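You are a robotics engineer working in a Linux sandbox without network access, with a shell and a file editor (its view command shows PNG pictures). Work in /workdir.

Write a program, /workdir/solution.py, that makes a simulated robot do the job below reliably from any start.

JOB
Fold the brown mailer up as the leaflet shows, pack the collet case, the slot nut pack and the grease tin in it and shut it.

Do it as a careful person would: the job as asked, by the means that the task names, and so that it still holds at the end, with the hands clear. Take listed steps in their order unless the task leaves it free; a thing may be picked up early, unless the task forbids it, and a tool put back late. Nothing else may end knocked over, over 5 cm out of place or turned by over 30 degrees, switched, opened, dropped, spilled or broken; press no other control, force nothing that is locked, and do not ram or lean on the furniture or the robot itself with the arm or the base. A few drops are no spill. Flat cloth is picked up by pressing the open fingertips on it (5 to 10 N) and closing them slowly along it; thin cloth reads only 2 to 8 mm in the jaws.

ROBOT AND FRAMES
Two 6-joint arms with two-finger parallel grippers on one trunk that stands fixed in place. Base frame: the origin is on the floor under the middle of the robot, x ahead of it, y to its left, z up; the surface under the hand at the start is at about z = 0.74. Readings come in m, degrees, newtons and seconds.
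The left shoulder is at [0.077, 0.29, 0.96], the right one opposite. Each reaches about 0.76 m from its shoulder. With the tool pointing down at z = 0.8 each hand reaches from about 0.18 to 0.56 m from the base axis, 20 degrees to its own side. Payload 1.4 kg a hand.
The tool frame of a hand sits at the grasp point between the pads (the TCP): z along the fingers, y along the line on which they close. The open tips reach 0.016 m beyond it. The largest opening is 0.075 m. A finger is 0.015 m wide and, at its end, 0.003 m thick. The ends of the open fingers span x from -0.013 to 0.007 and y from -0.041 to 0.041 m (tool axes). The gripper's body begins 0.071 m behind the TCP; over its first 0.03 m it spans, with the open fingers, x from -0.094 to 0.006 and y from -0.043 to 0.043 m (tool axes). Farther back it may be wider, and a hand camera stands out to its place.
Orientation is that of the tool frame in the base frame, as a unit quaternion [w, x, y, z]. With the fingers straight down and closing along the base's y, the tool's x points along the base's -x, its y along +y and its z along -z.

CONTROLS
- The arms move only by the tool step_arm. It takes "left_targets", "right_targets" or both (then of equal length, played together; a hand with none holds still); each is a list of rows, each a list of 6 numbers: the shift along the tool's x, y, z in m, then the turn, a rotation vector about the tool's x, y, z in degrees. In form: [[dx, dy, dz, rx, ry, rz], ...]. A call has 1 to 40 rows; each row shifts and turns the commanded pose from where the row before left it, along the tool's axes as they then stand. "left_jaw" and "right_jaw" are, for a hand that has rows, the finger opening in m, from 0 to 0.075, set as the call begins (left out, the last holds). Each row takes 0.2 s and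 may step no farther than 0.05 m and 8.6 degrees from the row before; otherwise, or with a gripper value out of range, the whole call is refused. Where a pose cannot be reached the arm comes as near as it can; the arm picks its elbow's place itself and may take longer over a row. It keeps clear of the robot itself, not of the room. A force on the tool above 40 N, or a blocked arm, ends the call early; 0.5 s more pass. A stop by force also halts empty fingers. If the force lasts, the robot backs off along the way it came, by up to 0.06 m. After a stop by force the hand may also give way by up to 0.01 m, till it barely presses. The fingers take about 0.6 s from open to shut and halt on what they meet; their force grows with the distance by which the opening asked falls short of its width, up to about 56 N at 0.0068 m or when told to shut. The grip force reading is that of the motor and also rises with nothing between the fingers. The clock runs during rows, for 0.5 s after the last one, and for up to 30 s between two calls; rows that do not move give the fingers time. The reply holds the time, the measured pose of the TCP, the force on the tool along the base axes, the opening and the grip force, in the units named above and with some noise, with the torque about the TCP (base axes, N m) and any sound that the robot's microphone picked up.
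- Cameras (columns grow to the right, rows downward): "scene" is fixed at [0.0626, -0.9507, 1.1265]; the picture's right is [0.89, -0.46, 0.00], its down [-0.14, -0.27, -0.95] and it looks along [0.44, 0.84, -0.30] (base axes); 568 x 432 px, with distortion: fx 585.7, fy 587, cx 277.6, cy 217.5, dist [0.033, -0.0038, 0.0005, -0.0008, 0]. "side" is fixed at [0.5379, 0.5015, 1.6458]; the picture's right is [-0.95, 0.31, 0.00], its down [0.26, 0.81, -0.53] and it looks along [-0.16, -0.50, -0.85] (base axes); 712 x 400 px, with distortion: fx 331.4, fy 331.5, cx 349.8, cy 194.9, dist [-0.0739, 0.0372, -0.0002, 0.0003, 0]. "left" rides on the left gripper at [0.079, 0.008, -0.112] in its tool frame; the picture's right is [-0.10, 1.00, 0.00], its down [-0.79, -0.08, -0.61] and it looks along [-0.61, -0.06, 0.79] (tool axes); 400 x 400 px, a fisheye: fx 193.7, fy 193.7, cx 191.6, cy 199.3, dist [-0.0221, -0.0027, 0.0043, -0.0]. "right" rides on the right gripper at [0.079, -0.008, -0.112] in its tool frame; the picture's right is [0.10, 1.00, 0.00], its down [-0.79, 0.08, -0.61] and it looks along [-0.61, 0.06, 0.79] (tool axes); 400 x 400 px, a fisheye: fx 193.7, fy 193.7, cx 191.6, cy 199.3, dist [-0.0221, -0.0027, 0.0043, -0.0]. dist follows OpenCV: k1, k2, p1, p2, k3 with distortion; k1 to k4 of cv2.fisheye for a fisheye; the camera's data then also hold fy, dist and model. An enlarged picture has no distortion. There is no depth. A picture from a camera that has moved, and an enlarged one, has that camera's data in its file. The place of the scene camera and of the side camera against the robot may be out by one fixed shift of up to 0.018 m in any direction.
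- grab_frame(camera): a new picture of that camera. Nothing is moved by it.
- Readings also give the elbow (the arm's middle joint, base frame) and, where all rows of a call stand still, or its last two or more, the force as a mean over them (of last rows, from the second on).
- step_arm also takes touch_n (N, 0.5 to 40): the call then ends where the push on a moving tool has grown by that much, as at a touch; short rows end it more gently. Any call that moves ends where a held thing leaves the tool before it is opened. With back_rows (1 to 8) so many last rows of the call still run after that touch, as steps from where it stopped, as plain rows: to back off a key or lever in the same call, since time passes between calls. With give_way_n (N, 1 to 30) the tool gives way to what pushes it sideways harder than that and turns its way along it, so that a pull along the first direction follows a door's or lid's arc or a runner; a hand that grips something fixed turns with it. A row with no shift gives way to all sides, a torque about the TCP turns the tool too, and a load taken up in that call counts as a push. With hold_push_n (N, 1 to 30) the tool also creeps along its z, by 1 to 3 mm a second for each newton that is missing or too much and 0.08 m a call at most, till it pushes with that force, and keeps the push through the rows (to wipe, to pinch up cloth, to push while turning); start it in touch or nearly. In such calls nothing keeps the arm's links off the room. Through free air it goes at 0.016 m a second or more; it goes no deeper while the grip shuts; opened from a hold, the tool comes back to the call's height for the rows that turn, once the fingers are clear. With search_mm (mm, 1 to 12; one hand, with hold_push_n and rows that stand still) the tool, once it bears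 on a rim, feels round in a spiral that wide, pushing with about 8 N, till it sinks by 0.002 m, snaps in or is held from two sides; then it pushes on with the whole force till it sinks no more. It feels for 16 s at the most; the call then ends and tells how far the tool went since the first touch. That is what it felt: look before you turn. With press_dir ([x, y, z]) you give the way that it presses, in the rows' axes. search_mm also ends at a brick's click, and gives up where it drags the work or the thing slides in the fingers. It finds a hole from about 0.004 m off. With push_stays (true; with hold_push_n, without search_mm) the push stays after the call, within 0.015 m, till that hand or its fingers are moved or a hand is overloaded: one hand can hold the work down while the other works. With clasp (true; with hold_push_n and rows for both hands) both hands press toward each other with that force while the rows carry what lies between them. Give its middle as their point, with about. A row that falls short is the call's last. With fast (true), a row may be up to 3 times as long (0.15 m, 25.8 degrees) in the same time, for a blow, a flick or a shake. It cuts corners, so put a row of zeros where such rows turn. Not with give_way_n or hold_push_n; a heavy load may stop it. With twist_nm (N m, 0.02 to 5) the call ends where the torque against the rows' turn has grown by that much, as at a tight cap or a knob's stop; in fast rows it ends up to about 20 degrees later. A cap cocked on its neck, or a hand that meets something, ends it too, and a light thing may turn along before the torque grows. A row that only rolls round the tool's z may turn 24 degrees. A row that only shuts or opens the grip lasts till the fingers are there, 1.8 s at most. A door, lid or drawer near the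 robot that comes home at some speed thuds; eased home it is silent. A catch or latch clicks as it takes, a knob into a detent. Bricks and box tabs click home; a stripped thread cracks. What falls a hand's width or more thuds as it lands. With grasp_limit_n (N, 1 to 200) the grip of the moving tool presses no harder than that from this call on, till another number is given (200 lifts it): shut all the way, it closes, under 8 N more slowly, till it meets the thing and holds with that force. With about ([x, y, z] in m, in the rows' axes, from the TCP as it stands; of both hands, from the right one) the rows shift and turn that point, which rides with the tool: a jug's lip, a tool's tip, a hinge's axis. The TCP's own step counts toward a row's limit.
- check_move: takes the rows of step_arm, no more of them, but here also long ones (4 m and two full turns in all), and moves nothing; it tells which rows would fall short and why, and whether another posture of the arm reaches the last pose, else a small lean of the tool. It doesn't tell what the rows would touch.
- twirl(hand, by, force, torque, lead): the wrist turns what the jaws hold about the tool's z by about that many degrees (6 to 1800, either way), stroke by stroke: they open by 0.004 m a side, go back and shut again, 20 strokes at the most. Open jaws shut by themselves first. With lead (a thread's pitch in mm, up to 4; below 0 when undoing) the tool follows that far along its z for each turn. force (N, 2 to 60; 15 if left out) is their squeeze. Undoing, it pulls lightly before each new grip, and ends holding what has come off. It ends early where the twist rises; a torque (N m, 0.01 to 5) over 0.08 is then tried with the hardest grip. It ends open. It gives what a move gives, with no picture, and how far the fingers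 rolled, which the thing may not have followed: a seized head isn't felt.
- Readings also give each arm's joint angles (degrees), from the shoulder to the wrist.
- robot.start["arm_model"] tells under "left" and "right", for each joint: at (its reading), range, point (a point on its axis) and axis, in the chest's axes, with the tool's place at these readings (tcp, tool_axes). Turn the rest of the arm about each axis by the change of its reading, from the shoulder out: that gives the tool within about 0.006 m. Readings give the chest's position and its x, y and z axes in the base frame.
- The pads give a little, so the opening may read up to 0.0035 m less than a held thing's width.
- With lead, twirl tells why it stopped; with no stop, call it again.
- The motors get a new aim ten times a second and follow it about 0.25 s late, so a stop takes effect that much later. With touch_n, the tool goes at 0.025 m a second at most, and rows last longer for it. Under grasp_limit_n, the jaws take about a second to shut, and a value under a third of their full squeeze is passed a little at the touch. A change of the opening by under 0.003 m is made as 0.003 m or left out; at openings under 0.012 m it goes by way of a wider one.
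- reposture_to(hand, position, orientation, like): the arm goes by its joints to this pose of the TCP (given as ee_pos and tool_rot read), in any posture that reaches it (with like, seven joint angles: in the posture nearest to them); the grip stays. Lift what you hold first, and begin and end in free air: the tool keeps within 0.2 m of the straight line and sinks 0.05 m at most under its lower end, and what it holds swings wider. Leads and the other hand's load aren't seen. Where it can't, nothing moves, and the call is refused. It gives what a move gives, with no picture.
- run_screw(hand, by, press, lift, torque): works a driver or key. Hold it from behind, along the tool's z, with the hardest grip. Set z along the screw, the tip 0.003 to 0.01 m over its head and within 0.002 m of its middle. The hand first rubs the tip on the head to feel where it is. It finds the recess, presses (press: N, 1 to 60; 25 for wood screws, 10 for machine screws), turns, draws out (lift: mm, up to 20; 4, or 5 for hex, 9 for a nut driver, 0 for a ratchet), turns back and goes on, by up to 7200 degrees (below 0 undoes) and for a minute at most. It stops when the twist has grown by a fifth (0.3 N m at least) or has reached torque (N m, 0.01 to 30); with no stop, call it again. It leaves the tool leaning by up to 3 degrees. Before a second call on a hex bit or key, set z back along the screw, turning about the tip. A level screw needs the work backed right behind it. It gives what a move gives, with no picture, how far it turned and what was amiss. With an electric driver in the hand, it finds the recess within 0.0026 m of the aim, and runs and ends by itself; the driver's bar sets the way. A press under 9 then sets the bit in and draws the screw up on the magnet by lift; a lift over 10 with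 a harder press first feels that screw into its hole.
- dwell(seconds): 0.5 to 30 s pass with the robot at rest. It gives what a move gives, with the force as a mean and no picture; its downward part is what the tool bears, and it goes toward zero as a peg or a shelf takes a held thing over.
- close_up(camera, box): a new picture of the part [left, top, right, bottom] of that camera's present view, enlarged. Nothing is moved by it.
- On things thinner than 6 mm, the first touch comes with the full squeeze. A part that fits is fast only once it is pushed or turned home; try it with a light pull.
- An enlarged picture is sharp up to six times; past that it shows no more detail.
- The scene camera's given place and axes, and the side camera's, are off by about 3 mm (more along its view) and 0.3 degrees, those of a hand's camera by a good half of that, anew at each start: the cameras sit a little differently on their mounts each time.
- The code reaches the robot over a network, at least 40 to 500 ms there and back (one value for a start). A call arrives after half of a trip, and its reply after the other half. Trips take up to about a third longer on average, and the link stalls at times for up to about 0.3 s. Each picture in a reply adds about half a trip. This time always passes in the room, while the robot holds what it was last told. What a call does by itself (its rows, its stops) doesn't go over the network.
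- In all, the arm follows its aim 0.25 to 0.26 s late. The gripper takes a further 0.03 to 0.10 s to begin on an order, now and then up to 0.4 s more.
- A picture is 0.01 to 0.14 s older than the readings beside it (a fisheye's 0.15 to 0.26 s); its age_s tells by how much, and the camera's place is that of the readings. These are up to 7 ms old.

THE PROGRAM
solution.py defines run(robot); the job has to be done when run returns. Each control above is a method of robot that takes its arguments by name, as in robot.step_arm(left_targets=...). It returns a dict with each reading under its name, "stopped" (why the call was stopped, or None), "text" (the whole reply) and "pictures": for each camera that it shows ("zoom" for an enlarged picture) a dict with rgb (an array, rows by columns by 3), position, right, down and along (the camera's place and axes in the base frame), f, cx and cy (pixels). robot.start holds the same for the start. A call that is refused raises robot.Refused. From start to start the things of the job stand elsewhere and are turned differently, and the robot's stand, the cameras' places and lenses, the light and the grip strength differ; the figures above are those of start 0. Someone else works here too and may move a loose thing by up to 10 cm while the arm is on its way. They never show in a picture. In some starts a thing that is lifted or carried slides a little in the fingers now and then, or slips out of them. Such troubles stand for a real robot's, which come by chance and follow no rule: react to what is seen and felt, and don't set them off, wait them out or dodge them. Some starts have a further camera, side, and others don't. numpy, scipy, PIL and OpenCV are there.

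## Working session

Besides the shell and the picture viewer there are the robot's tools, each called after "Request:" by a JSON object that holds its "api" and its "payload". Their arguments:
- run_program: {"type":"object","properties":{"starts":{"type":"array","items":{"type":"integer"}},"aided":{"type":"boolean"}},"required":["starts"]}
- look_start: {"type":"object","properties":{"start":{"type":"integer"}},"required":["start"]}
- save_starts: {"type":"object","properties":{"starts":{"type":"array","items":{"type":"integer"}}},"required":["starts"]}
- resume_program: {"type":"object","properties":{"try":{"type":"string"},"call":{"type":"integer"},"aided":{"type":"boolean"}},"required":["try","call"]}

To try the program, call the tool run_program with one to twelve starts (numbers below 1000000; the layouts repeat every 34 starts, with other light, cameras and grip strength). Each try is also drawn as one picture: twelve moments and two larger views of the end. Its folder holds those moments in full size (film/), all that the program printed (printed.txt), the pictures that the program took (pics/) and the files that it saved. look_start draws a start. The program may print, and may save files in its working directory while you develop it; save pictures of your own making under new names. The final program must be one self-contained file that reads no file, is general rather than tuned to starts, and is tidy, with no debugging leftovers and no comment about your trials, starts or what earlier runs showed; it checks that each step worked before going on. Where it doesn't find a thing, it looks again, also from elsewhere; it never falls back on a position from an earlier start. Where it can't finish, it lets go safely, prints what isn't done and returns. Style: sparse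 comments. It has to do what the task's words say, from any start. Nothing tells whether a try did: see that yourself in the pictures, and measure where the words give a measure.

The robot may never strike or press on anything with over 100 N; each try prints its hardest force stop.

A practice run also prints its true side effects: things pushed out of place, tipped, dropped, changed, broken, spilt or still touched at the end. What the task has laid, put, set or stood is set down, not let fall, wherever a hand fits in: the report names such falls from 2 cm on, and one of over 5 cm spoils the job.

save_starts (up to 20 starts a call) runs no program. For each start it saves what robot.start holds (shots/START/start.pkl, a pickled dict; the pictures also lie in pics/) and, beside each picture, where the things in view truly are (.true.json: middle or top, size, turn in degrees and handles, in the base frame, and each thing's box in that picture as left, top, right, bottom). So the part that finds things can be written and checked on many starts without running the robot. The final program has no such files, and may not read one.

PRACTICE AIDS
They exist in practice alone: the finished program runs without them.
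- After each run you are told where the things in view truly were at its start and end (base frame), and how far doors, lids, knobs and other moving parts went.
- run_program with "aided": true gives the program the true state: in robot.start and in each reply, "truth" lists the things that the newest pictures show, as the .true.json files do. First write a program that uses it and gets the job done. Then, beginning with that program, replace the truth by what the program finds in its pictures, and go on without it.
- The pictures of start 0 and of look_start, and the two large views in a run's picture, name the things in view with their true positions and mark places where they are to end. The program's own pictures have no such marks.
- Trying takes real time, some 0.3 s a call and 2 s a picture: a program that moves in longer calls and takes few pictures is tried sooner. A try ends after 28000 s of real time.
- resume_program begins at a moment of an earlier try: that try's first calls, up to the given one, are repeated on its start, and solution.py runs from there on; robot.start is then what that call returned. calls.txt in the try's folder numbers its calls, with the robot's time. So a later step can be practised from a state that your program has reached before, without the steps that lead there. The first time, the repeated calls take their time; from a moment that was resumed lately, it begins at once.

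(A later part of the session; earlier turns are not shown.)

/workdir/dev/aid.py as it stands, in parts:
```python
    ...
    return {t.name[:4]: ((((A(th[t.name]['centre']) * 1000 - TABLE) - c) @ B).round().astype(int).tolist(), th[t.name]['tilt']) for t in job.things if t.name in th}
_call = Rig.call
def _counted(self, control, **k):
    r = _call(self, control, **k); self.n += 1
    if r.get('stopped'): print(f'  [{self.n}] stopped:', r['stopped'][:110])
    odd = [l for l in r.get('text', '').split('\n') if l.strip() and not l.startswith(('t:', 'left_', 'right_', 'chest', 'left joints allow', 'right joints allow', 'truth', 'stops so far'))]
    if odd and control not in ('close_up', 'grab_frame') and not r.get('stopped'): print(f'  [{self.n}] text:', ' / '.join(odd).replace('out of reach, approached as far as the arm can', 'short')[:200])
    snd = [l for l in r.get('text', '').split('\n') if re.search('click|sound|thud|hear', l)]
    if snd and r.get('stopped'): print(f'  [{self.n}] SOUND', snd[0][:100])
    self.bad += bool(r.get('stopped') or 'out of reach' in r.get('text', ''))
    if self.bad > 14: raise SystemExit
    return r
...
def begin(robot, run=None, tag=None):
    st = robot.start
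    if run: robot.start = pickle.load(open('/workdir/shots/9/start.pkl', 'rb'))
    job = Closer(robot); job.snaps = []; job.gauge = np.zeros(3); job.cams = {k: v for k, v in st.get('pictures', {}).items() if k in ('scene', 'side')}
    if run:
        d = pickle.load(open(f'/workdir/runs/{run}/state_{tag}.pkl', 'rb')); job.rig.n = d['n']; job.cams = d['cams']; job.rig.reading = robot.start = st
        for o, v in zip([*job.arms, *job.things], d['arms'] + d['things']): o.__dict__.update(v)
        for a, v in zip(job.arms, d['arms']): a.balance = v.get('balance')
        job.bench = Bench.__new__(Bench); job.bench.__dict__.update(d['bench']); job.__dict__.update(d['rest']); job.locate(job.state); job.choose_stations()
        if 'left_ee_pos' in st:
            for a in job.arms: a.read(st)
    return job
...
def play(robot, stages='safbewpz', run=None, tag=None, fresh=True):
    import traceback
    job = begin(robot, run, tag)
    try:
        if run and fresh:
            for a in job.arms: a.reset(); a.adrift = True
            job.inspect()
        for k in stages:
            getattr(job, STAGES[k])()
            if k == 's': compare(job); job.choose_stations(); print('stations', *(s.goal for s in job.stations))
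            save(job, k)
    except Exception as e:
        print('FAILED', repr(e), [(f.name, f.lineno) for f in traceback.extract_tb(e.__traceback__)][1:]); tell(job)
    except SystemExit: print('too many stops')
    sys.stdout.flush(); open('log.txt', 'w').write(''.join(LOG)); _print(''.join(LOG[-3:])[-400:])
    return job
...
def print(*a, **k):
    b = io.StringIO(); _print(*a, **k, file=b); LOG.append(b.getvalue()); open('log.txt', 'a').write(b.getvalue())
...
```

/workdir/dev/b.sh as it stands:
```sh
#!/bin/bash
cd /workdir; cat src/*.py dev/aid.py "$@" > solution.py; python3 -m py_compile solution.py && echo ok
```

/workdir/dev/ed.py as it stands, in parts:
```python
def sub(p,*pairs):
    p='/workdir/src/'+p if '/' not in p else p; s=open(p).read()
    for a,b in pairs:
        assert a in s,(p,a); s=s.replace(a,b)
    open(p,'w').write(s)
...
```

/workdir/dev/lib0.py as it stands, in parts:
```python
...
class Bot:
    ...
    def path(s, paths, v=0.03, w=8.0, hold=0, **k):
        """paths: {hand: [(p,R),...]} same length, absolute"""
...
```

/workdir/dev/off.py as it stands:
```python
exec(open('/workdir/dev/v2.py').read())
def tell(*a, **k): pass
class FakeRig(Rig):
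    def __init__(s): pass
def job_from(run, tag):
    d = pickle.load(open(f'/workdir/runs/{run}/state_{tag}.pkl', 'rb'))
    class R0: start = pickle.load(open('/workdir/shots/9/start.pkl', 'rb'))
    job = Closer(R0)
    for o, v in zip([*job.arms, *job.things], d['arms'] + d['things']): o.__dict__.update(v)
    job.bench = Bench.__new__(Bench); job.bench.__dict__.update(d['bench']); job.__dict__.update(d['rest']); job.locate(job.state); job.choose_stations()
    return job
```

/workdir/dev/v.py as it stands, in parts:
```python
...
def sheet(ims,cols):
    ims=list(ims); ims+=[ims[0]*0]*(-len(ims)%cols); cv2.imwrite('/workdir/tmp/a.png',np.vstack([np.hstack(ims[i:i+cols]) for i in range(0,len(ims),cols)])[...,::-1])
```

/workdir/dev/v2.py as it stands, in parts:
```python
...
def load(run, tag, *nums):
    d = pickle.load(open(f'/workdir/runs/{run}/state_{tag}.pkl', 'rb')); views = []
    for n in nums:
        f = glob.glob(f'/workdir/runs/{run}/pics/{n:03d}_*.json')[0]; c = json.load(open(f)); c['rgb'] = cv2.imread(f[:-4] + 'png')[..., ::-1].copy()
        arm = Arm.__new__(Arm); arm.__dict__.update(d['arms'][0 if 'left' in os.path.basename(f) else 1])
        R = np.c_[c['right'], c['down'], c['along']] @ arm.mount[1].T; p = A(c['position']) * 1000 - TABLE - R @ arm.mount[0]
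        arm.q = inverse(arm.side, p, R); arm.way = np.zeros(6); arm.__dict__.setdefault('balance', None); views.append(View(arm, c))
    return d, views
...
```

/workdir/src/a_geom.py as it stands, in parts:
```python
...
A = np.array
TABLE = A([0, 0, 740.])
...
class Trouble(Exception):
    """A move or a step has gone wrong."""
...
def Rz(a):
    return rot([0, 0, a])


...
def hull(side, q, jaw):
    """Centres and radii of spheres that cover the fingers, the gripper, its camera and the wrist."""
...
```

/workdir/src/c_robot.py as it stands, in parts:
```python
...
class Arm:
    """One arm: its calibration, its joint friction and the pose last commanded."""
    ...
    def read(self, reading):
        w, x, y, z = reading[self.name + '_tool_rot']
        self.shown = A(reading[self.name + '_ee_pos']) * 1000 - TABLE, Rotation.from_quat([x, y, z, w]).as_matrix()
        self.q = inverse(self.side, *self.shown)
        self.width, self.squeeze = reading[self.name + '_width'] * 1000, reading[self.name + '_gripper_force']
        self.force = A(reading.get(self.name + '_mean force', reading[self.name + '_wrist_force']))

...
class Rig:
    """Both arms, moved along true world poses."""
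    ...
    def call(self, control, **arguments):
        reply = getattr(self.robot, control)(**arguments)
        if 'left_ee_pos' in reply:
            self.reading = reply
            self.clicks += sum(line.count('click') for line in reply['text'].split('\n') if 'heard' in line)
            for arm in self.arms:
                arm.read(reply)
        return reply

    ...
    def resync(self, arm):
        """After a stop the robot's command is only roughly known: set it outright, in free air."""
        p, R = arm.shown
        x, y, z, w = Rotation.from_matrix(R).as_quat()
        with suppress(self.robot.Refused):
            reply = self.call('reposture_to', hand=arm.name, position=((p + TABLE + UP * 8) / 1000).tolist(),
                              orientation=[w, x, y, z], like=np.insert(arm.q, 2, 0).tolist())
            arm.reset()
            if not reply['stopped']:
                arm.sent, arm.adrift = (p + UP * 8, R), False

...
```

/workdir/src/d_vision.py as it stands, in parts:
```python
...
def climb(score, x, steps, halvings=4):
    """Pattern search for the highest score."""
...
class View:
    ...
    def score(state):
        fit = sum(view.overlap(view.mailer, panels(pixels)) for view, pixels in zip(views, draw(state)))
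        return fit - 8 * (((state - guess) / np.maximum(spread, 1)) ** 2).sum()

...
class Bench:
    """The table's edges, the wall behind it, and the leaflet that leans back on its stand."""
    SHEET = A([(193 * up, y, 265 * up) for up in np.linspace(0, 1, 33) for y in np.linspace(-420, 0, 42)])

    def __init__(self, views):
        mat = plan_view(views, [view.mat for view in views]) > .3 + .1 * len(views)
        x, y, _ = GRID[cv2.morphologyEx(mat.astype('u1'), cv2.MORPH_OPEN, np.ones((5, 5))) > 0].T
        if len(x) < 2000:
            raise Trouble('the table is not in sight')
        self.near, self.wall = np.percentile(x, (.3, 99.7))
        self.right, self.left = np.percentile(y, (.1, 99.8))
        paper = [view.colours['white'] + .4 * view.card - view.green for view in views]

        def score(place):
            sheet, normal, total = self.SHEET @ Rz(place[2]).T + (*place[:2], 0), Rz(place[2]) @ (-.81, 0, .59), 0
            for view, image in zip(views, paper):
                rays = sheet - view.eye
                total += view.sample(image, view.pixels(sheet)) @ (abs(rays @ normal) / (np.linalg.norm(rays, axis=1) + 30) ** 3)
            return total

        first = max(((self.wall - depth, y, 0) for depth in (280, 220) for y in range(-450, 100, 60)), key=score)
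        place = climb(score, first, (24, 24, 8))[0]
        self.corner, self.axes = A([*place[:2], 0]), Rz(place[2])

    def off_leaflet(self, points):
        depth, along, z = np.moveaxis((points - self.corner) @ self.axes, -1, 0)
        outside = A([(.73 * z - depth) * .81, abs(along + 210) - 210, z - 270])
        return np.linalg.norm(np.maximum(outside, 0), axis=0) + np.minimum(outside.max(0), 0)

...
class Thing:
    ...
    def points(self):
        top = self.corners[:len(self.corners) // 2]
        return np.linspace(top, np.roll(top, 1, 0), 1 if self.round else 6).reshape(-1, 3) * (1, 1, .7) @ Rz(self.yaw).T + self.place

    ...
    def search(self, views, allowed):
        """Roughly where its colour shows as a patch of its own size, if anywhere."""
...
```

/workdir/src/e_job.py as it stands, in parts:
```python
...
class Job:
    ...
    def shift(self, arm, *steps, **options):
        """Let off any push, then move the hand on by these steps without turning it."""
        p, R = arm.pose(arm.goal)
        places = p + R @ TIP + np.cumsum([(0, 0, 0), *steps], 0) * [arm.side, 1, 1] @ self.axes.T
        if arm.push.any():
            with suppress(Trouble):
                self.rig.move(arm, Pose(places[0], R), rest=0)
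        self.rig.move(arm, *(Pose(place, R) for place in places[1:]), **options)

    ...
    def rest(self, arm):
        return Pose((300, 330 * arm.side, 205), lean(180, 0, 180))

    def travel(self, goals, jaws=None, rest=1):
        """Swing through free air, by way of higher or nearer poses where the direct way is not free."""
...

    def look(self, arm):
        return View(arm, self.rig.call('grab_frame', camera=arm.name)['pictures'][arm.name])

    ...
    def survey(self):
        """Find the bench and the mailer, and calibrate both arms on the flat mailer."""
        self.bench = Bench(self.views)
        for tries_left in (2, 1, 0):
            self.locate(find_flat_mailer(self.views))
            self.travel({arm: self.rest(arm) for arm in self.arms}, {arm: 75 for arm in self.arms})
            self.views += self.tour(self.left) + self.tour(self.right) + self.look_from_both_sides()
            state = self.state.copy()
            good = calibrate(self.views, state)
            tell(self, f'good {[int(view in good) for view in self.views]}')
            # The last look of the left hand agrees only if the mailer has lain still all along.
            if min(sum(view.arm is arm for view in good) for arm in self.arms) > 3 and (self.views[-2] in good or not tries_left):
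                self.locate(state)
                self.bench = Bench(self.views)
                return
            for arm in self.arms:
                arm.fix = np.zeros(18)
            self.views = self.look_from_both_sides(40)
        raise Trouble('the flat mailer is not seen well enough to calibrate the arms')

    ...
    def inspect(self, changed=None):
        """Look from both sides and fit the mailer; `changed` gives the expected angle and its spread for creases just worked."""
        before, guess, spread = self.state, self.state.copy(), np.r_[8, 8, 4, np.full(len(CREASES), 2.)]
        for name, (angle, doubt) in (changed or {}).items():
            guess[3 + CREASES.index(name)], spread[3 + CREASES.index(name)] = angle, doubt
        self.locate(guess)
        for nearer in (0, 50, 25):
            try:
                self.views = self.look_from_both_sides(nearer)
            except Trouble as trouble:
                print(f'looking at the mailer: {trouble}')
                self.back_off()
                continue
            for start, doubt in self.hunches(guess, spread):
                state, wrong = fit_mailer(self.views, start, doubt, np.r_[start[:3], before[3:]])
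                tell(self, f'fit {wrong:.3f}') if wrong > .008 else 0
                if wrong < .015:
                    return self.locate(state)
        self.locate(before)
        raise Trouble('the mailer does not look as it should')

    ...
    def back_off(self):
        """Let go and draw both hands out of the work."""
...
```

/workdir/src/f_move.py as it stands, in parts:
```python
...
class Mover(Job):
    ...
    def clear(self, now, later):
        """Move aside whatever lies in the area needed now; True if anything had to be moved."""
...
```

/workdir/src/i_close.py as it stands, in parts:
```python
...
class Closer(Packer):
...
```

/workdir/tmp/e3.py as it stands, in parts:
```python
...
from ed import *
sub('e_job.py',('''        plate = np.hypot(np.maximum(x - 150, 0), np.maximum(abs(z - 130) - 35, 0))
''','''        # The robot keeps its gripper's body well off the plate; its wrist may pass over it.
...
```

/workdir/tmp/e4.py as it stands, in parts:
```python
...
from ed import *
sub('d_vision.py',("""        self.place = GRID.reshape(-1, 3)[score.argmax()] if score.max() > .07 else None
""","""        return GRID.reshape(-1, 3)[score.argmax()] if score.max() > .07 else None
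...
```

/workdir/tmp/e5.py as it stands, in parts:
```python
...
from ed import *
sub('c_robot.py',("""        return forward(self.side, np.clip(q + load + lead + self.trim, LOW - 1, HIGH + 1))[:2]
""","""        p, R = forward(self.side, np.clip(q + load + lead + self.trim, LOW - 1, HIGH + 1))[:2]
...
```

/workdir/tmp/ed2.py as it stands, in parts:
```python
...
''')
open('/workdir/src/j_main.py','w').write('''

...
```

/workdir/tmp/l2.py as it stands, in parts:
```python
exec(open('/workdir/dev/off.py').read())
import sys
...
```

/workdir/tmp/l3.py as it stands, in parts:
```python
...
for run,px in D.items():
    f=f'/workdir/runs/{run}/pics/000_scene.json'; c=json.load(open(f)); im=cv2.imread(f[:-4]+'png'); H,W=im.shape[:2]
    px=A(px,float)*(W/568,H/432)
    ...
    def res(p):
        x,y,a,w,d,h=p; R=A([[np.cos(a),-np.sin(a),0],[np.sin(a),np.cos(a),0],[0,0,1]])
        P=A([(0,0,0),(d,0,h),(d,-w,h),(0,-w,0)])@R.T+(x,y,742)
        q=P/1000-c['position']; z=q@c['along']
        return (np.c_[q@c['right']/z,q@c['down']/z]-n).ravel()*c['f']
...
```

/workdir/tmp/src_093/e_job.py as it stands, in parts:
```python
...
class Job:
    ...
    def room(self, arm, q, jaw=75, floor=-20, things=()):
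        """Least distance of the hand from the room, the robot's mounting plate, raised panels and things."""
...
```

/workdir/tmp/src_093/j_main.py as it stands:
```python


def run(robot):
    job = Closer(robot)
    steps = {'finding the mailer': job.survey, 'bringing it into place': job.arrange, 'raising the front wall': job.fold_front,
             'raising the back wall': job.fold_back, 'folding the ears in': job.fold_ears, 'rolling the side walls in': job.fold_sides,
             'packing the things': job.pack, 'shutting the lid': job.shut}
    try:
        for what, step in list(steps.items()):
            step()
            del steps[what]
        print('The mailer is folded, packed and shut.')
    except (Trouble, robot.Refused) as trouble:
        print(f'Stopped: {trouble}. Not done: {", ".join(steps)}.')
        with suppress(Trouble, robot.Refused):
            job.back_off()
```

```bash
cd /workdir; python3 - <<'E'
import sys; sys.path.insert(0,'dev')
from ed import *
sub('d_vision.py',
("SHEET = A([(193 * up, y, 265 * up) for up in np.linspace(0, 1, 33) for y in np.linspace(-420, 0, 42)])",
 "SHEET = A([(150 * up, y, 260 * up) for up in np.linspace(0, 1, 30) for y in np.linspace(-420, 0, 42)])\n    FACING = A([-.866, 0, .5])"),
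("""        def score(place):
            sheet, normal, total = self.SHEET @ Rz(place[2]).T + (*place[:2], 0), Rz(place[2]) @ (-.81, 0, .59), 0
""","""        def score(corner):
            sheet, total = self.SHEET + corner, 0
"""),
("(abs(rays @ normal) /","(abs(rays @ self.FACING) /"),
("""        first = max(((self.wall - depth, y, 0) for depth in (280, 220) for y in range(-450, 100, 60)), key=score)
        place = climb(score, first, (24, 24, 8))[0]
        self.corner, self.axes = A([*place[:2], 0]), Rz(place[2])
""","""        first = max((A([self.wall - depth, y, 0]) for depth in (280, 220) for y in range(-450, 100, 60)), key=score)
        self.corner = climb(score, first, (24, 24, 0))[0]
"""),
("""        depth, along, z = np.moveaxis((points - self.corner) @ self.axes, -1, 0)
        outside = A([(.73 * z - depth) * .81, abs(along + 210) - 210, z - 270])
""","""        points = points - self.corner
        outside = A([points @ self.FACING, abs(points[..., 1] + 210) - 210, points[..., 2] - 265])
"""))
E
cat dev/v.py | head -12; cat > tmp/l4.py <<'E'
exec(open('/workdir/dev/off.py').read())
import sys
out=[]
for run in sys.argv[1:]:
    d=pickle.load(open(f'/workdir/runs/{run}/state_s.pkl','rb'))
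    nums=sorted({int(os.path.basename(f)[:3]) for f in glob.glob(f'/workdir/runs/{run}/pics/*_left.json')+glob.glob(f'/workdir/runs/{run}/pics/*_right.json')}); nums=[n for n in nums if 0<n<=d['n']]
    d,views=load(run,'s',*nums); b=Bench(views)
    f=glob.glob(f'/workdir/runs/{run}/pics/000_scene.json')
    c=json.load(open(f[0])); im=cv2.imread(f[0][:-4]+'png')
    e=A([float(v) for v in re.search(r'seen .*? err \[(.*?)\]',open(f'/workdir/runs/{run}/log.txt').read())[1].split()])
    P=A([(0,0,0),(150,0,260),(150,-420,260),(0,-420,0),(0,0,0)])+b.corner
    m=A([*d['rest']['state'][:2],0]); P=(P-m)@Rz(-e[2]).T+m-(*e[:2],0)
    dd=(P+TABLE)/1000-c['position']; z=dd@c['along']; x=dd@c['right']/z*c['f']+c['cx']; y=dd@c['down']/z*c['f']+c['cy']
    cv2.polylines(im,[np.c_[x,y].round().astype('i4')],0,(0,0,255),1); cv2.putText(im,run,(4,16),0,.5,(0,255,255)); out.append(cv2.resize(im,(440,335),interpolation=cv2.INTER_AREA))
    print(run,len(views),b.corner,d['bench']['corner'],b.wall,'true frame',P[0].round(),e)
out+= [out[0]*0]*(-len(out)%4)
cv2.imwrite('/workdir/tmp/a.png',np.vstack([np.hstack(out[i:i+4]) for i in range(0,len(out),4)]))
E
python3 tmp/l4.py 138_start178 138_start174 136_start144 136_start140 136_start141 136_start142 136_start143 136_start137 136_start138 136_start158 136_start161 136_start164
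```

```text
import sys, glob, pickle, time, json; sys.path.insert(0,'/workdir/dev')
for _f in sorted(glob.glob('/workdir/src/*.py')): exec(compile(open(_f).read(),_f,'exec'))
from cam import truth, start
np.set_printoptions(precision=1, suppress=True, linewidth=200)
def show(view, pixels=None, k=2, cls=False, polys=()):
    im=view.lens['rgb'].copy()
    if cls:
        for m,c in ((view.green,(0,120,120)),(view.mat,(0,160,0)),(view.card,(255,160,0)),(view.colours['red'],(255,0,0)),(view.colours['blue'],(0,0,255)),(view.colours['white'],(255,0,255))): im[m]=c
    im=cv2.resize(im,None,fx=k,fy=k,interpolation=cv2.INTER_CUBIC if not cls else 0)
    for p in list(polys)+([] if pixels is None else np.split(pixels[0],CUTS)): cv2.polylines(im,[((p*k+(k-1)/2)*16).astype('i4')],True,(255,255,0),1,cv2.LINE_AA,4)
    return im
def sheet(ims,cols):
138_start178 13 [ 418. -186.    0.] [ 431. -189.    0.] 650.0 true frame [ 413. -184.    0.] [ 5.8 -1.9 -0.1]
138_start174 15 [ 407. -267.    0.] [ 407. -273.    0.] 630.0 true frame [ 416. -271.    0.] [-12.8   4.    0.8]
136_start144 14 [ 421. -189.    0.] [ 422. -186.    0.] 650.0 true frame [ 417. -187.    0.] [ 4.6 -2.2 -0.1]
136_start140 15 [ 410. -270.    0.] [ 407. -267.    0.] 630.0 true frame [ 418. -275.    0.] [-13.    4.6   0.9]
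136_start141 14 [ 468. -150.    0.] [ 468. -153.    0.] 685.0 true frame [ 471. -154.    0.] [-5.5  2.2  0.6]
136_start142 14 [ 440. -354.    0.] [ 435. -360.    0.] 645.0 true frame [ 435. -365.    0.] [-2.8  6.6  1.5]
136_start143 13 [ 460. -213.    0.] [ 458. -216.    0.] 635.0 true frame [ 462. -227.    0.] [-14.2   7.3   1.9]
136_start137 15 [ 367. -324.    0.] [ 370. -327.    0.] 635.0 true frame [ 373. -325.    0.] [-7.5  1.3  0.2]
136_start138 14 [ 385. -303.    0.] [ 382. -303.    0.] 635.0 true frame [ 399. -297.    0.] [-10.5  -4.3  -0.8]
136_start158 15 [489. -93.   0.] [501. -84.   0.] 685.0 true frame [493. -99.   0.] [-4.9  5.2  0.3]
136_start161 15 [ 410. -267.    0.] [ 423. -258.    0.] 645.0 true frame [ 410. -271.    0.] [-0.8  3.6  0.2]
136_start164 13 [ 468. -150.    0.] [ 465. -153.    0.] 685.0 true frame [ 474. -149.    0.] [-3.7 -0.5 -0.3]
```

View /workdir/tmp/a.png

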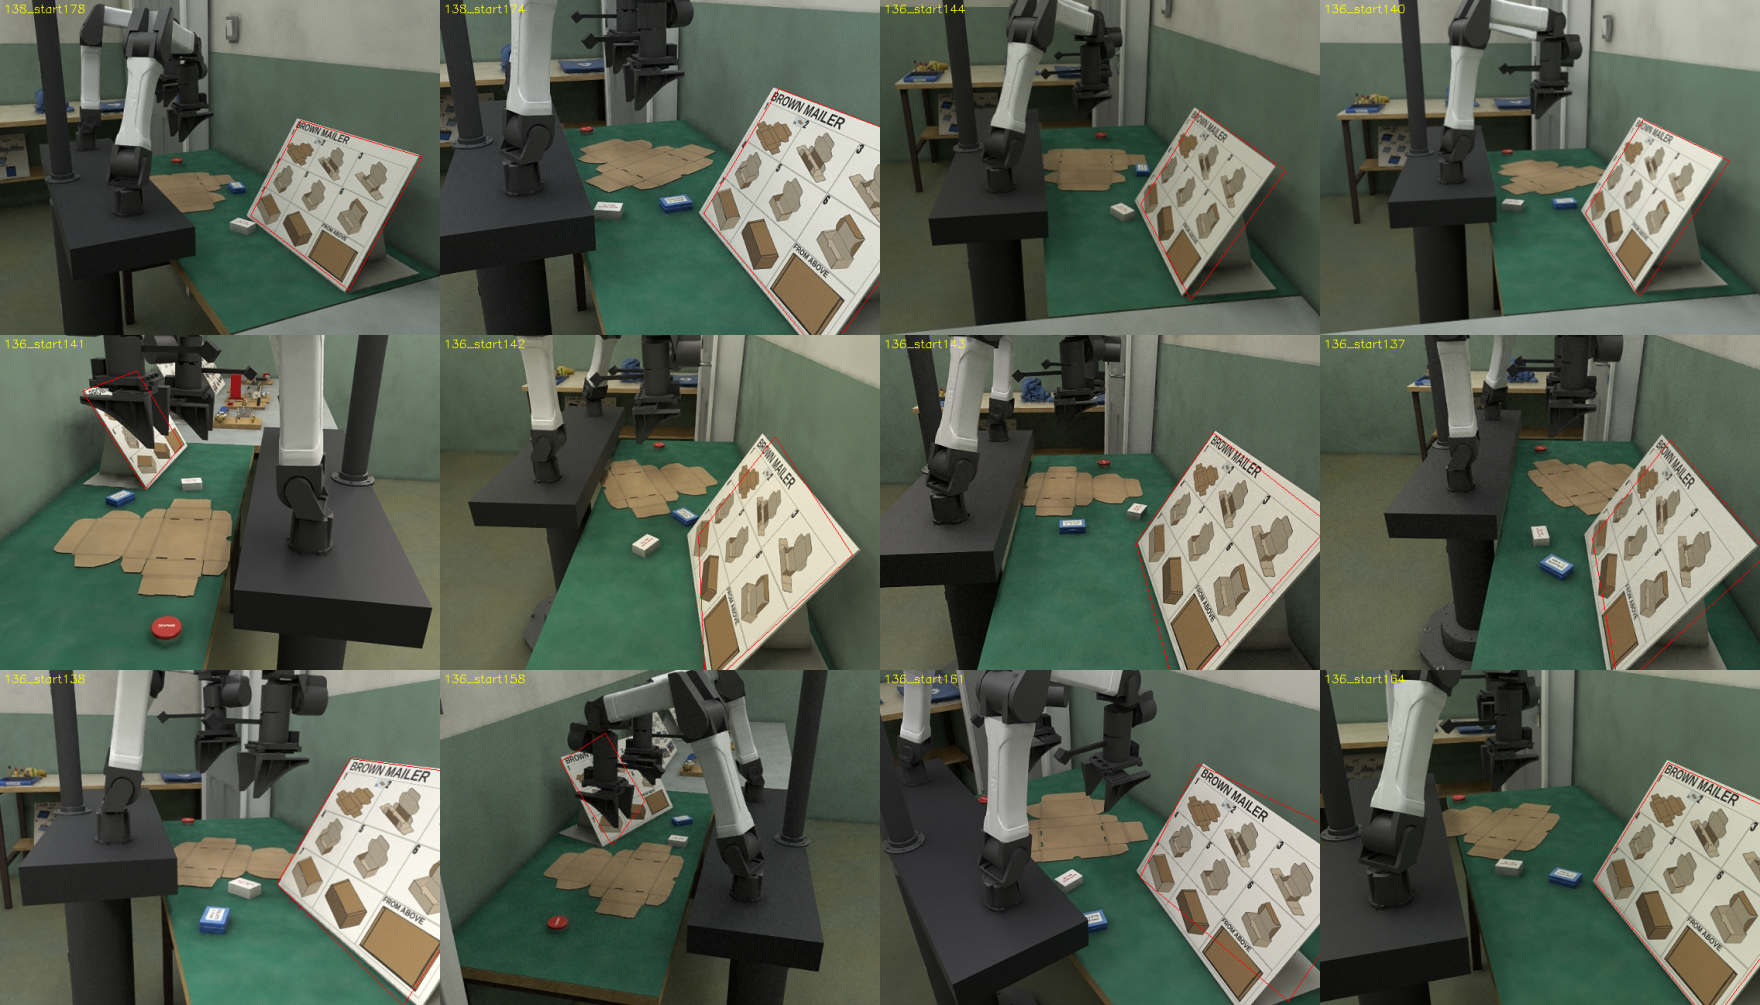

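```bash
cd /workdir; python3 - <<'E'
import sys; sys.path.insert(0,'dev')
from ed import *
sub('d_vision.py',
("""        def score(corner):
            sheet, total = self.SHEET + corner, 0
""","""        def score(place):
            sheet, normal, total = self.SHEET @ Rz(place[2]).T + (*place[:2], 0), Rz(place[2]) @ self.FACING, 0
"""),
("(abs(rays @ self.FACING) /","(abs(rays @ normal) /"),
("""        first = max((A([self.wall - depth, y, 0]) for depth in (280, 220) for y in range(-450, 100, 60)), key=score)
        self.corner = climb(score, first, (24, 24, 0))[0]
""","""        first = max(((self.wall - depth, y, 0) for depth in (280, 220) for y in range(-450, 100, 60)), key=score)
        place = climb(score, first, (24, 24, 8))[0]
        self.corner, self.axes = A([*place[:2], 0]), Rz(place[2])
"""),
("""        points = points - self.corner
""","""        points = (points - self.corner) @ self.axes
"""))
E
sed -i 's/(0,-420,0),(0,0,0)\])+b.corner/(0,-420,0),(0,0,0)])@b.axes.T+b.corner/; s/print(run,len(views),b.corner,/print(run,len(views),b.corner,np.degrees(np.arcsin(b.axes[1,0])).round(),np.degrees(np.arcsin(d["bench"]["axes"][1,0])).round(),/' tmp/l4.py
python3 tmp/l4.py 138_start{170,173,179,180,181,182,183,184,185,186} 136_start{137,138,140,141} >tmp/o1.txt;  python3 tmp/l4.py 138_start178 138_start174 136_start{144,142,143,158,161,164} ; cat tmp/o1.txt
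```

```text
138_start178 13 [ 424. -189.    0.] -1.0 -6.0 [ 431. -189.    0.] 650.0 true frame [ 419. -187.    0.] [ 5.8 -1.9 -0.1]
138_start174 15 [ 410. -267.    0.] -2.0 0.0 [ 407. -273.    0.] 630.0 true frame [ 419. -271.    0.] [-12.8   4.    0.8]
136_start144 14 [ 427. -186.    0.] -2.0 -4.0 [ 422. -186.    0.] 650.0 true frame [ 423. -184.    0.] [ 4.6 -2.2 -0.1]
136_start142 14 [ 440. -354.    0.] 0.0 0.0 [ 435. -360.    0.] 645.0 true frame [ 435. -365.    0.] [-2.8  6.6  1.5]
136_start143 13 [ 460. -213.    0.] -1.0 -2.0 [ 458. -216.    0.] 635.0 true frame [ 462. -227.    0.] [-14.2   7.3   1.9]
136_start158 15 [504. -78.   0.] -20.0 -20.0 [501. -84.   0.] 685.0 true frame [508. -84.   0.] [-4.9  5.2  0.3]
136_start161 15 [ 425. -249.    0.] -16.0 -14.0 [ 423. -258.    0.] 645.0 true frame [ 425. -253.    0.] [-0.8  3.6  0.2]
136_start164 13 [ 468. -150.    0.] 0.0 0.0 [ 465. -153.    0.] 685.0 true frame [ 474. -149.    0.] [-3.7 -0.5 -0.3]
138_start170 15 [ 543. -228.    0.] -12.0 -12.0 [ 540. -231.    0.] 805.0 true frame [ 550. -207.    0.] [  5.1 -18.6  -2.4]
138_start173 15 [ 560. -294.    0.] 5.0 3.0 [ 563. -294.    0.] 795.0 true frame [ 555. -298.    0.] [2.8 3.5 0.6]
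138_start179 15 [ 533. -201.    0.] 0.0 -4.0 [ 542. -195.    0.] 735.0 true frame [ 541. -199.    0.] [-7.4 -2.  -0.1]
138_start180 15 [ 501. -168.    0.] 0.0 0.0 [ 498. -174.    0.] 685.0 true frame [ 503. -172.    0.] [-6.4  3.5  0.9]
138_start181 16 [ 595. -279.    0.] -6.0 -5.0 [ 590. -279.    0.] 800.0 true frame [ 593. -275.    0.] [ 5.1 -2.8 -0.7]
138_start182 16 [ 597. -276.    0.] 0.0 0.0 [ 597. -285.    0.] 790.0 true frame [ 601. -274.    0.] [-3.2 -1.2 -0.2]
138_start183 15 [ 512. -183.    0.] 0.0 1.0 [ 506. -189.    0.] 690.0 true frame [ 507. -198.    0.] [-9.4 11.8  2.2]
138_start184 16 [ 558. -222.    0.] 5.0 0.0 [ 567. -219.    0.] 790.0 true frame [ 556. -233.    0.] [-7.3  8.9  1.6]
138_start185 14 [ 533. -339.    0.] -3.0 -2.0 [ 530. -342.    0.] 735.0 true frame [ 557. -326.    0.] [-16.   -9.1  -1.9]
138_start186 16 [ 548. -270.    0.] 0.0 -4.0 [ 554. -270.    0.] 735.0 true frame [ 555. -274.    0.] [-6.6  3.6  0. ]
136_start137 15 [ 370. -321.    0.] -2.0 -4.0 [ 370. -327.    0.] 635.0 true frame [ 376. -322.    0.] [-7.5  1.3  0.2]
136_start138 14 [ 385. -303.    0.] 1.0 2.0 [ 382. -303.    0.] 635.0 true frame [ 399. -297.    0.] [-10.5  -4.3  -0.8]
136_start140 15 [ 410. -267.    0.] -1.0 -2.0 [ 407. -267.    0.] 630.0 true frame [ 418. -272.    0.] [-13.    4.6   0.9]
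136_start141 14 [ 471. -147.    0.] -2.0 -2.0 [ 468. -153.    0.] 685.0 true frame [ 474. -151.    0.] [-5.5  2.2  0.6]
```

View /workdir/tmp/a.png

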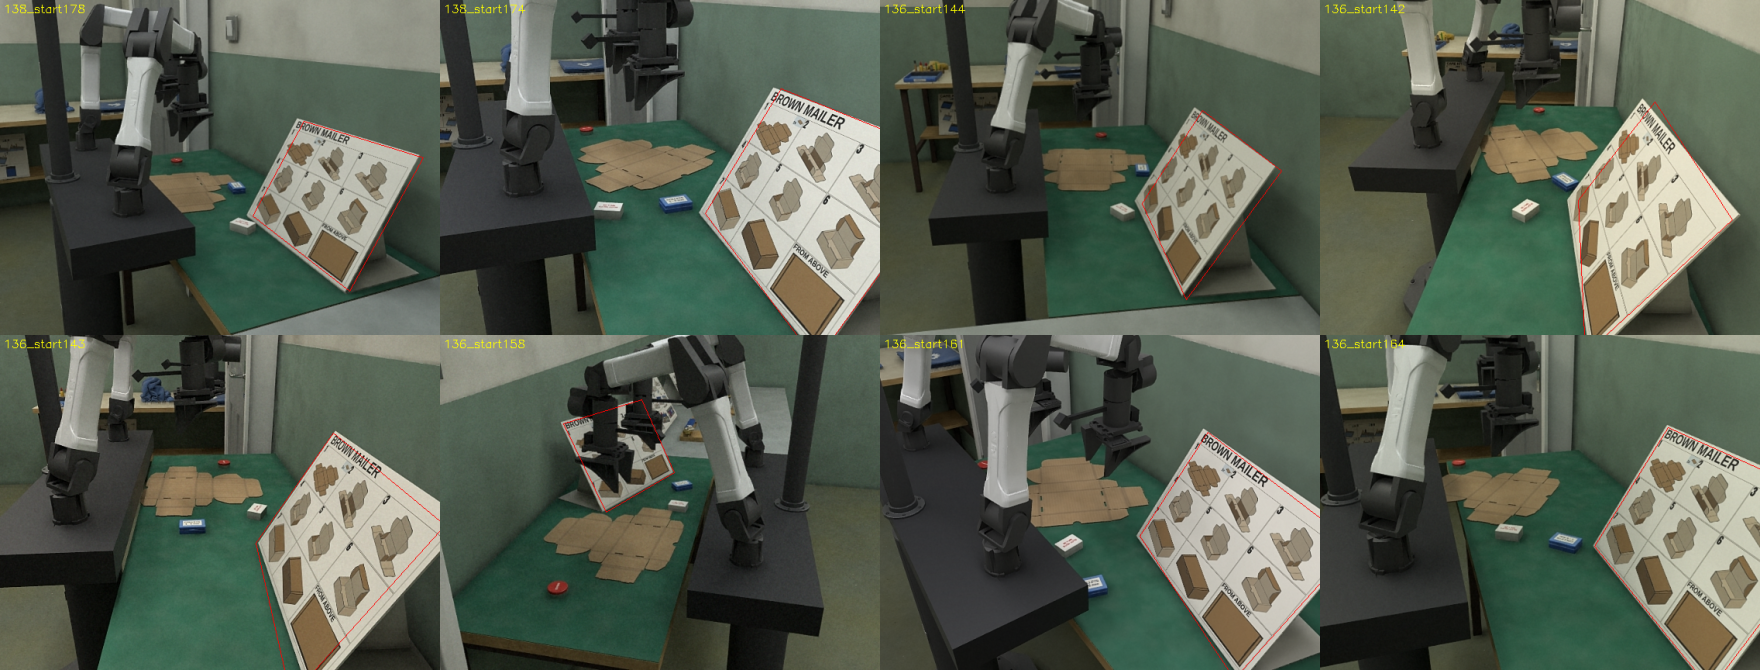

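```bash
cd /workdir; cat src/i_close.py; sed -n '/^class Thing/,$p' src/d_vision.py
```

```text
# ---------------------------------------------------------------- shutting
ACROSS = aim(Rz(15) @ Ry(22) @ ALONG, A([0, -1, 0]))
# Tuck flap, push on it, draw along it.
FLAP_BEND = ((2, 3, 0), (12, 6.2, .8), (25, 6.5, .8), (40, 6.5, .5), (70, 6.2, 0), (82, 5.7, .6))
# Lid, tuck flap, push on the flap, push on the lid.
FLAP_IN = ((52, 86, 5.7, 3), (53, 102, 6, 4.5), (54, 118, 6.2, 5.5), (62, 116, 5.8, 6.5), (68, 110, 5.6, 6.5), (72, 105, 5.4, 6.5))


class Closer(Packer):
    def both(self, pose, *stages, **options):
        return self.rig.lines({arm: [pose(arm, *stage) for stage in stages] for arm in self.arms}, **options)

    def on_lid(self, arm, lid, push=0., gap=0, draw=0., along=50, u=30):
        """Fingertips on the outside of the lid."""
        return self.on_panel(arm, 'lid', {'back': 90, 'lid': lid}, (u, 107 + along, -4 - gap), lean(165, 42, 175), CORNER, A([0, draw, push]), True)

    def on_flap(self, lid, tuck, push=0., gap=0, draw=0.):
        """The left fingertips on the outside of the tuck flap, as square to it as the wrist allows."""
        R = Rx(np.clip(lid + tuck - 90, -22, 42)) @ lean(180, np.interp(tuck, (0, 50), (36, 24)), 180)
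        return self.on_panel(self.left, 'tuck', {'back': 90, 'lid': lid, 'tuck': tuck}, (-35, 246, -2.5 - gap + .5 * push), R, CORNER, A([0, draw, push]), True)

    def shim(self, arm, out=0, height=0, push=0):
        """Shut fingers laid across the top of a side wall, under the wing."""
        return self.at(arm, (-85 - out, -40, 59.5 + height), ACROSS, TIP - UP * 9, -push * UP)

    def approach_flap(self, lid, tuck):
        self.rig.swing({self.left: self.at(self.left, (-150, -10, 190), lean(172, 40, 180), CORNER)}, {self.left: 0})
        self.rig.move(self.left, self.on_flap(38, tuck / 2, 0, 22), self.on_flap(lid, tuck), speed=60, rest=0)

    def raise_lid(self):
        """Lift a lid whose flap has stayed outside, with a finger under the flap, and bend the flap anew."""
        rig, (L, R), lid, tuck = self.rig, self.arms, self.angles['lid'], min(self.angles['tuck'], 60)

        def pose(lid, push=0., gap=0, out=0):
            return self.on_panel(L, 'tuck', {'back': 90, 'lid': lid, 'tuck': tuck}, (-40 - out, 243, 6 + gap), ACROSS, TIP - UP * 9, -push * UP, True)

        self.travel({L: pose(lid, 0, 6, 90), R: self.shim(R, 60, 30)}, {L: 0, R: 0})
        rig.move(R, self.shim(R, 12, 8), self.shim(R, 12), self.shim(R, 12, 0, 10), speed=30)
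        rig.move(L, pose(lid, 0, 6), *(pose(a, 1) for a in np.linspace(lid, min(lid, 64), 2)), speed=60)
        tell(self, 'raised', L)
        rig.move(L, pose(66, 0, 4), pose(66, 0, 8, 100), speed=60)
        tell(self, 'off', L)
        self.approach_flap(50, tuck - 8)
        rig.move(L, *(self.on_flap(51, *stage) for stage in ((60, 2), (76, 4), (100, 5.5, 0, 1), (125, 5.5, 0, 1.5))), speed=35)
        tell(self, 'bent', L, CORNER)
        rig.wait(8)
        rig.move(L, self.on_flap(51, 105, 3), self.on_flap(51, 84, 1.5), speed=35)
        tell(self, 'bent', L, CORNER)
        rig.move(R, self.shim(R, 12), self.shim(R, 14, 4), self.shim(R, 50, 10), speed=40)

    def tuck_wings(self):
        """Each hand pinches a wing, turns it in and tips the lid, which comes to rest on the right fingers."""
        rig, (L, R), back, start = self.rig, self.arms, self.angles['back'], self.angles['lid']

        def pose(arm, lid, wing, draw=0, out=0, aside=0, skew=54):
            way, wing = A([cos(skew), -sin(skew), 0]), max(wing, min(self.angles['wing' + END[arm.side]], 80))
            pose = self.on_panel(arm, 'wingL', {'back': back, 'lid': lid, 'wingL': wing}, (-108, 180, -aside) - unit((1, -1, 0)) * out, aim(way, A([0, -1, 0])))
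            pose.push += self.axes @ Rx(lid) @ A([0, -.9, -.6]) * draw
            return pose

        def let_go(arm):
            rig.move(arm, pose(arm, 40, 87), jaw=18, rest=3)
            rig.move(arm, pose(arm, 39, 87, 0, 30, 0, 58), pose(arm, 25, 80, 0, 45, 50, 62), speed=60)

        self.travel({arm: pose(arm, start, 0, 0, 60) for arm in self.arms}, {arm: 36 for arm in self.arms})
        self.both(pose, (start, 0), speed=60)
        for arm in self.arms:
            rig.settle(arm)
        self.both(pose, (start, 0), jaws={arm: 0 for arm in self.arms}, rest=4)
        tell(self, 'pinched', L)
        tell(self, 'pinched', R)
        self.both(pose, (min(start, 3), 30), (3, 60), (6, 91, .6), speed=60)
        tell(self, 'over', L)
        for arm in self.arms:
            self.still_pinched(arm)
        self.both(pose, (14, 91, 1), (41, 91, 1), speed=40)
        tell(self, 'tipped', L)
        rig.wait(4)
        rig.lines({R: [pose(R, 41, 90, 2)], L: [pose(L, 40, 88)]}, speed=40)
        let_go(L)
        self.approach_flap(38, 0)
        rig.lines({R: [pose(R, 41, 88)], L: [self.on_flap(41, 2, 1.8)]}, speed=25)
        let_go(R)
        tell(self, 'off', L, CORNER)
        rig.swing({R: self.shim(R, 70, 40)}, {R: 0})
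        rig.move(R, self.shim(R, 30, 4), speed=60)
        rig.settle(R)
        rig.move(R, self.shim(R, 0, 3), self.shim(R), self.shim(R, 0, 0, 6), speed=30)
        tell(self, 'shim', R, TIP - UP * 9)

    def bend_flap(self):
        """Bend the flap while the lid rests on the right fingers, then draw these out."""
        rig, (L, R) = self.rig, self.arms
        for tuck, push, draw in FLAP_BEND:
            rig.move(L, self.on_flap(51, tuck, push, 0, draw), speed=35)
        rig.move(R, self.shim(R), self.shim(R, 5, 3), self.shim(R, 50, 10), speed=40)
        tell(self, 'unshim', L, CORNER)

    def press_home(self, share):
        """Hold the flap bent in while the other hand presses the lid down."""
        rig, (L, R) = self.rig, self.arms
        rig.swing({R: self.at(R, (-150, 40, 125), lean(165, 42, 175), CORNER)})
        rig.move(R, self.on_lid(R, 50, 0, 20), self.on_lid(R, 50), speed=60)
        for lid, tuck, push, press in FLAP_IN:
            rig.lines({L: [self.on_flap(lid, tuck, push * share)], R: [self.on_lid(R, lid, press * share, 0, 1)]}, speed=30)
            tell(self, f'{lid} {tuck}', L, CORNER)
        rig.move(L, self.on_flap(72, 103), self.on_flap(66, 100, 0, 25), self.on_flap(60, 90, 0, 60), speed=40)
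        tell(self, 'off', R, CORNER)
        for step in ((80, 8), (90, 12), (90, 20)):
            rig.move(R, self.on_lid(R, *step), speed=30)
            tell(self, f'{step}', R, CORNER)
        rig.wait(8)
        rig.move(R, self.on_lid(R, 90), self.on_lid(R, 90, 0, 50), speed=30)
        tell(self, 'off')

    def shut(self):
        def reached(*angles):
            expected.update(zip(('lid', 'tuck', 'wingL', 'wingR'), angles))

        def step():
            again = self.angles['lid'] > 35
            if again:
                reached((55, 15), (self.angles['tuck'], 10), (87, 4), (87, 4))
                self.raise_lid()
            else:
                self.square_box()
                reached((20, 15), (0, 6), (50, 20), (50, 20))
                self.tuck_wings()
                reached((50, 15), (40, 20), (87, 4), (87, 4))
                self.bend_flap()
            reached((60, 20), (50, 20), (87, 4), (87, 4))
            self.press_home(.75 if again else 1)
            reached((90, 8), (90, 20), (90, 0), (90, 0))

        expected = {}
        self.attempt('shutting the lid', step, expected, lambda: self.stand(78, 'lid') and self.stand(65, 'tuck'), 4)
class Thing:
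    """One of the things to pack: its looks, where it lies, and its berth in the mailer."""

    def __init__(self, name, colour, size, berth, tilt):
        self.name, self.colour, self.size, self.berth, self.tilt = name, colour, A(size, float), berth, tilt
        self.round = size[0] == size[1]
        self.radius = size[0] / 2 if self.round else np.hypot(*size[:2]) / 2
        self.place, self.yaw = None, 0.
        outline = [(cos(a), sin(a)) for a in range(0, 360, 20)] if self.round else [(1, 1), (-1, 1), (-1, -1), (1, -1)]
        self.corners = A([(x / 2, y / 2, z) for z in (1, .66 * self.round) for x, y in outline]) * self.size

    def points(self):
        top = self.corners[:len(self.corners) // 2]
        return np.linspace(top, np.roll(top, 1, 0), 1 if self.round else 6).reshape(-1, 3) * (1, 1, .7) @ Rz(self.yaw).T + self.place

    def outline(self, view, x, y, yaw, scale=1.):
        return cv2.convexHull(view.pixels(self.corners * (scale, scale, 1) @ Rz(yaw).T + (x, y, 0)).astype('f4'))[:, 0]

    def search(self, views, allowed):
        """Roughly where its colour shows as a patch of its own size, if anywhere."""
        def share(image, width):
            return cv2.blur(image, (width // CELL, width // CELL))

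        def seen(images):
            return plan_view(views, images, self.size[2])

        bright = seen([view.green | view.card | np.any(list(view.colours.values()), 0) for view in views]) + .3
        own, blue = (seen([view.colours[colour] for view in views]) / bright for colour in (self.colour, 'blue'))
        score = share(own, 45) - share(own, 105) - (self.colour != 'blue') * 3 * share(blue, 55)
        score[~allowed] = 0
        return GRID.reshape(-1, 3)[score.argmax()] if score.max() > .07 else None

    def refine(self, views, allowed, near):
        """Fit its outline near a place; False if it is not there."""
        if near is None:
            return False
        images = [np.any(list(view.colours.values()), 0) + 1. * view.colours[self.colour] - 2 * (view.mat | view.card) for view in views]

        def score(x):
            return sum(view.overlap(image, [self.outline(view, *x)]) for view, image in zip(views, images))

        turns = (0,) if self.round else (0, 45, 90, 135)
        x, best = max((climb(score, (*near[:2], self.yaw + turn), (8, 8, 0 if self.round else 16), 5) for turn in turns), key=lambda fit: fit[1])
        own, around = (sum(v.overlap(v.colours[self.colour], [self.outline(v, *x, scale)]) for v in views) for scale in (1, 1.7))
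        other = sum(v.overlap(v.mat | v.card, [self.outline(v, *x)]) for v in views)
        if own < 20 or own < 1.5 * other or around > 1.7 * own or not allowed[tuple(cells(A([*x[:2], 0])))]:
            return False
        self.place, self.yaw = A([*x[:2], 0]), x[2]
        return True
```

```bash
cd /workdir; python3 - <<'E'
import sys; sys.path.insert(0,'dev')
from ed import *
sub('c_robot.py',
("""        reply = getattr(self.robot, control)(**arguments)
""","""        try:
            reply = getattr(self.robot, control)(**arguments)
        except self.robot.Refused as refusal:
            raise Trouble(f'{control} was refused: {refusal}') from None
"""),
("with suppress(self.robot.Refused):","with suppress(Trouble):"))
sub('e_job.py',
("""    def look(self, arm):
""","""    def withdraw(self):
        self.travel({arm: self.rest(arm) for arm in self.arms}, {arm: 75 for arm in self.arms})

    def look(self, arm):
"""),
("""            self.travel({arm: self.rest(arm) for arm in self.arms}, {arm: 75 for arm in self.arms})
            self.views +=""","""            self.withdraw()
            self.views +="""))
sub('j_main.py',
("""    except (Trouble, robot.Refused) as trouble:
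        print(f'Stopped: {trouble}. Not done: {", ".join(steps)}.')
        with suppress(Trouble, robot.Refused):
            job.back_off()
""","""    except Trouble as trouble:
        print(f'Stopped: {trouble}. Not done: {", ".join(steps)}.')
    if job.bench:
        with suppress(Trouble):
            job.back_off()
            job.withdraw()
"""))
s=open('dev/aid.py').read()
s=s.replace("""    r = _call(self, control, **k); self.n += 1
""","""    r = _call(self, control, **k); self.n += 1
    if NEAR:
        g, name, i = min(NEAR); NEAR.clear()
        if g < 6: print(f'  [{self.n}] near {name} sphere {i} {g:.0f}')
""")
s=s.replace("""_call = Rig.call
""","""_call = Rig.call; NEAR = []; JOB = []
_row = Arm.row
def _watched(self, q, *a):
    if JOB and JOB[0].bench:
        c, r = hull(self.side, q + self.fix[:6], self.jaw); g = JOB[0].bench.room(c) - r; NEAR.append((g.min(), self.name, g.argmin()))
    return _row(self, q, *a)
Arm.row = _watched
""")
s=s.replace("job = Closer(robot); job.snaps","job = Closer(robot); JOB.append(job); job.snaps")
s=s.replace("""    except Exception as e:
        print('FAILED'""","""        if 'z' in stages: job.back_off(); job.withdraw()
    except Exception as e:
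        print('FAILED'""")
open('dev/aid.py','w').write(s)
E
dev/b.sh dev/x4.py
```

```text
ok
```

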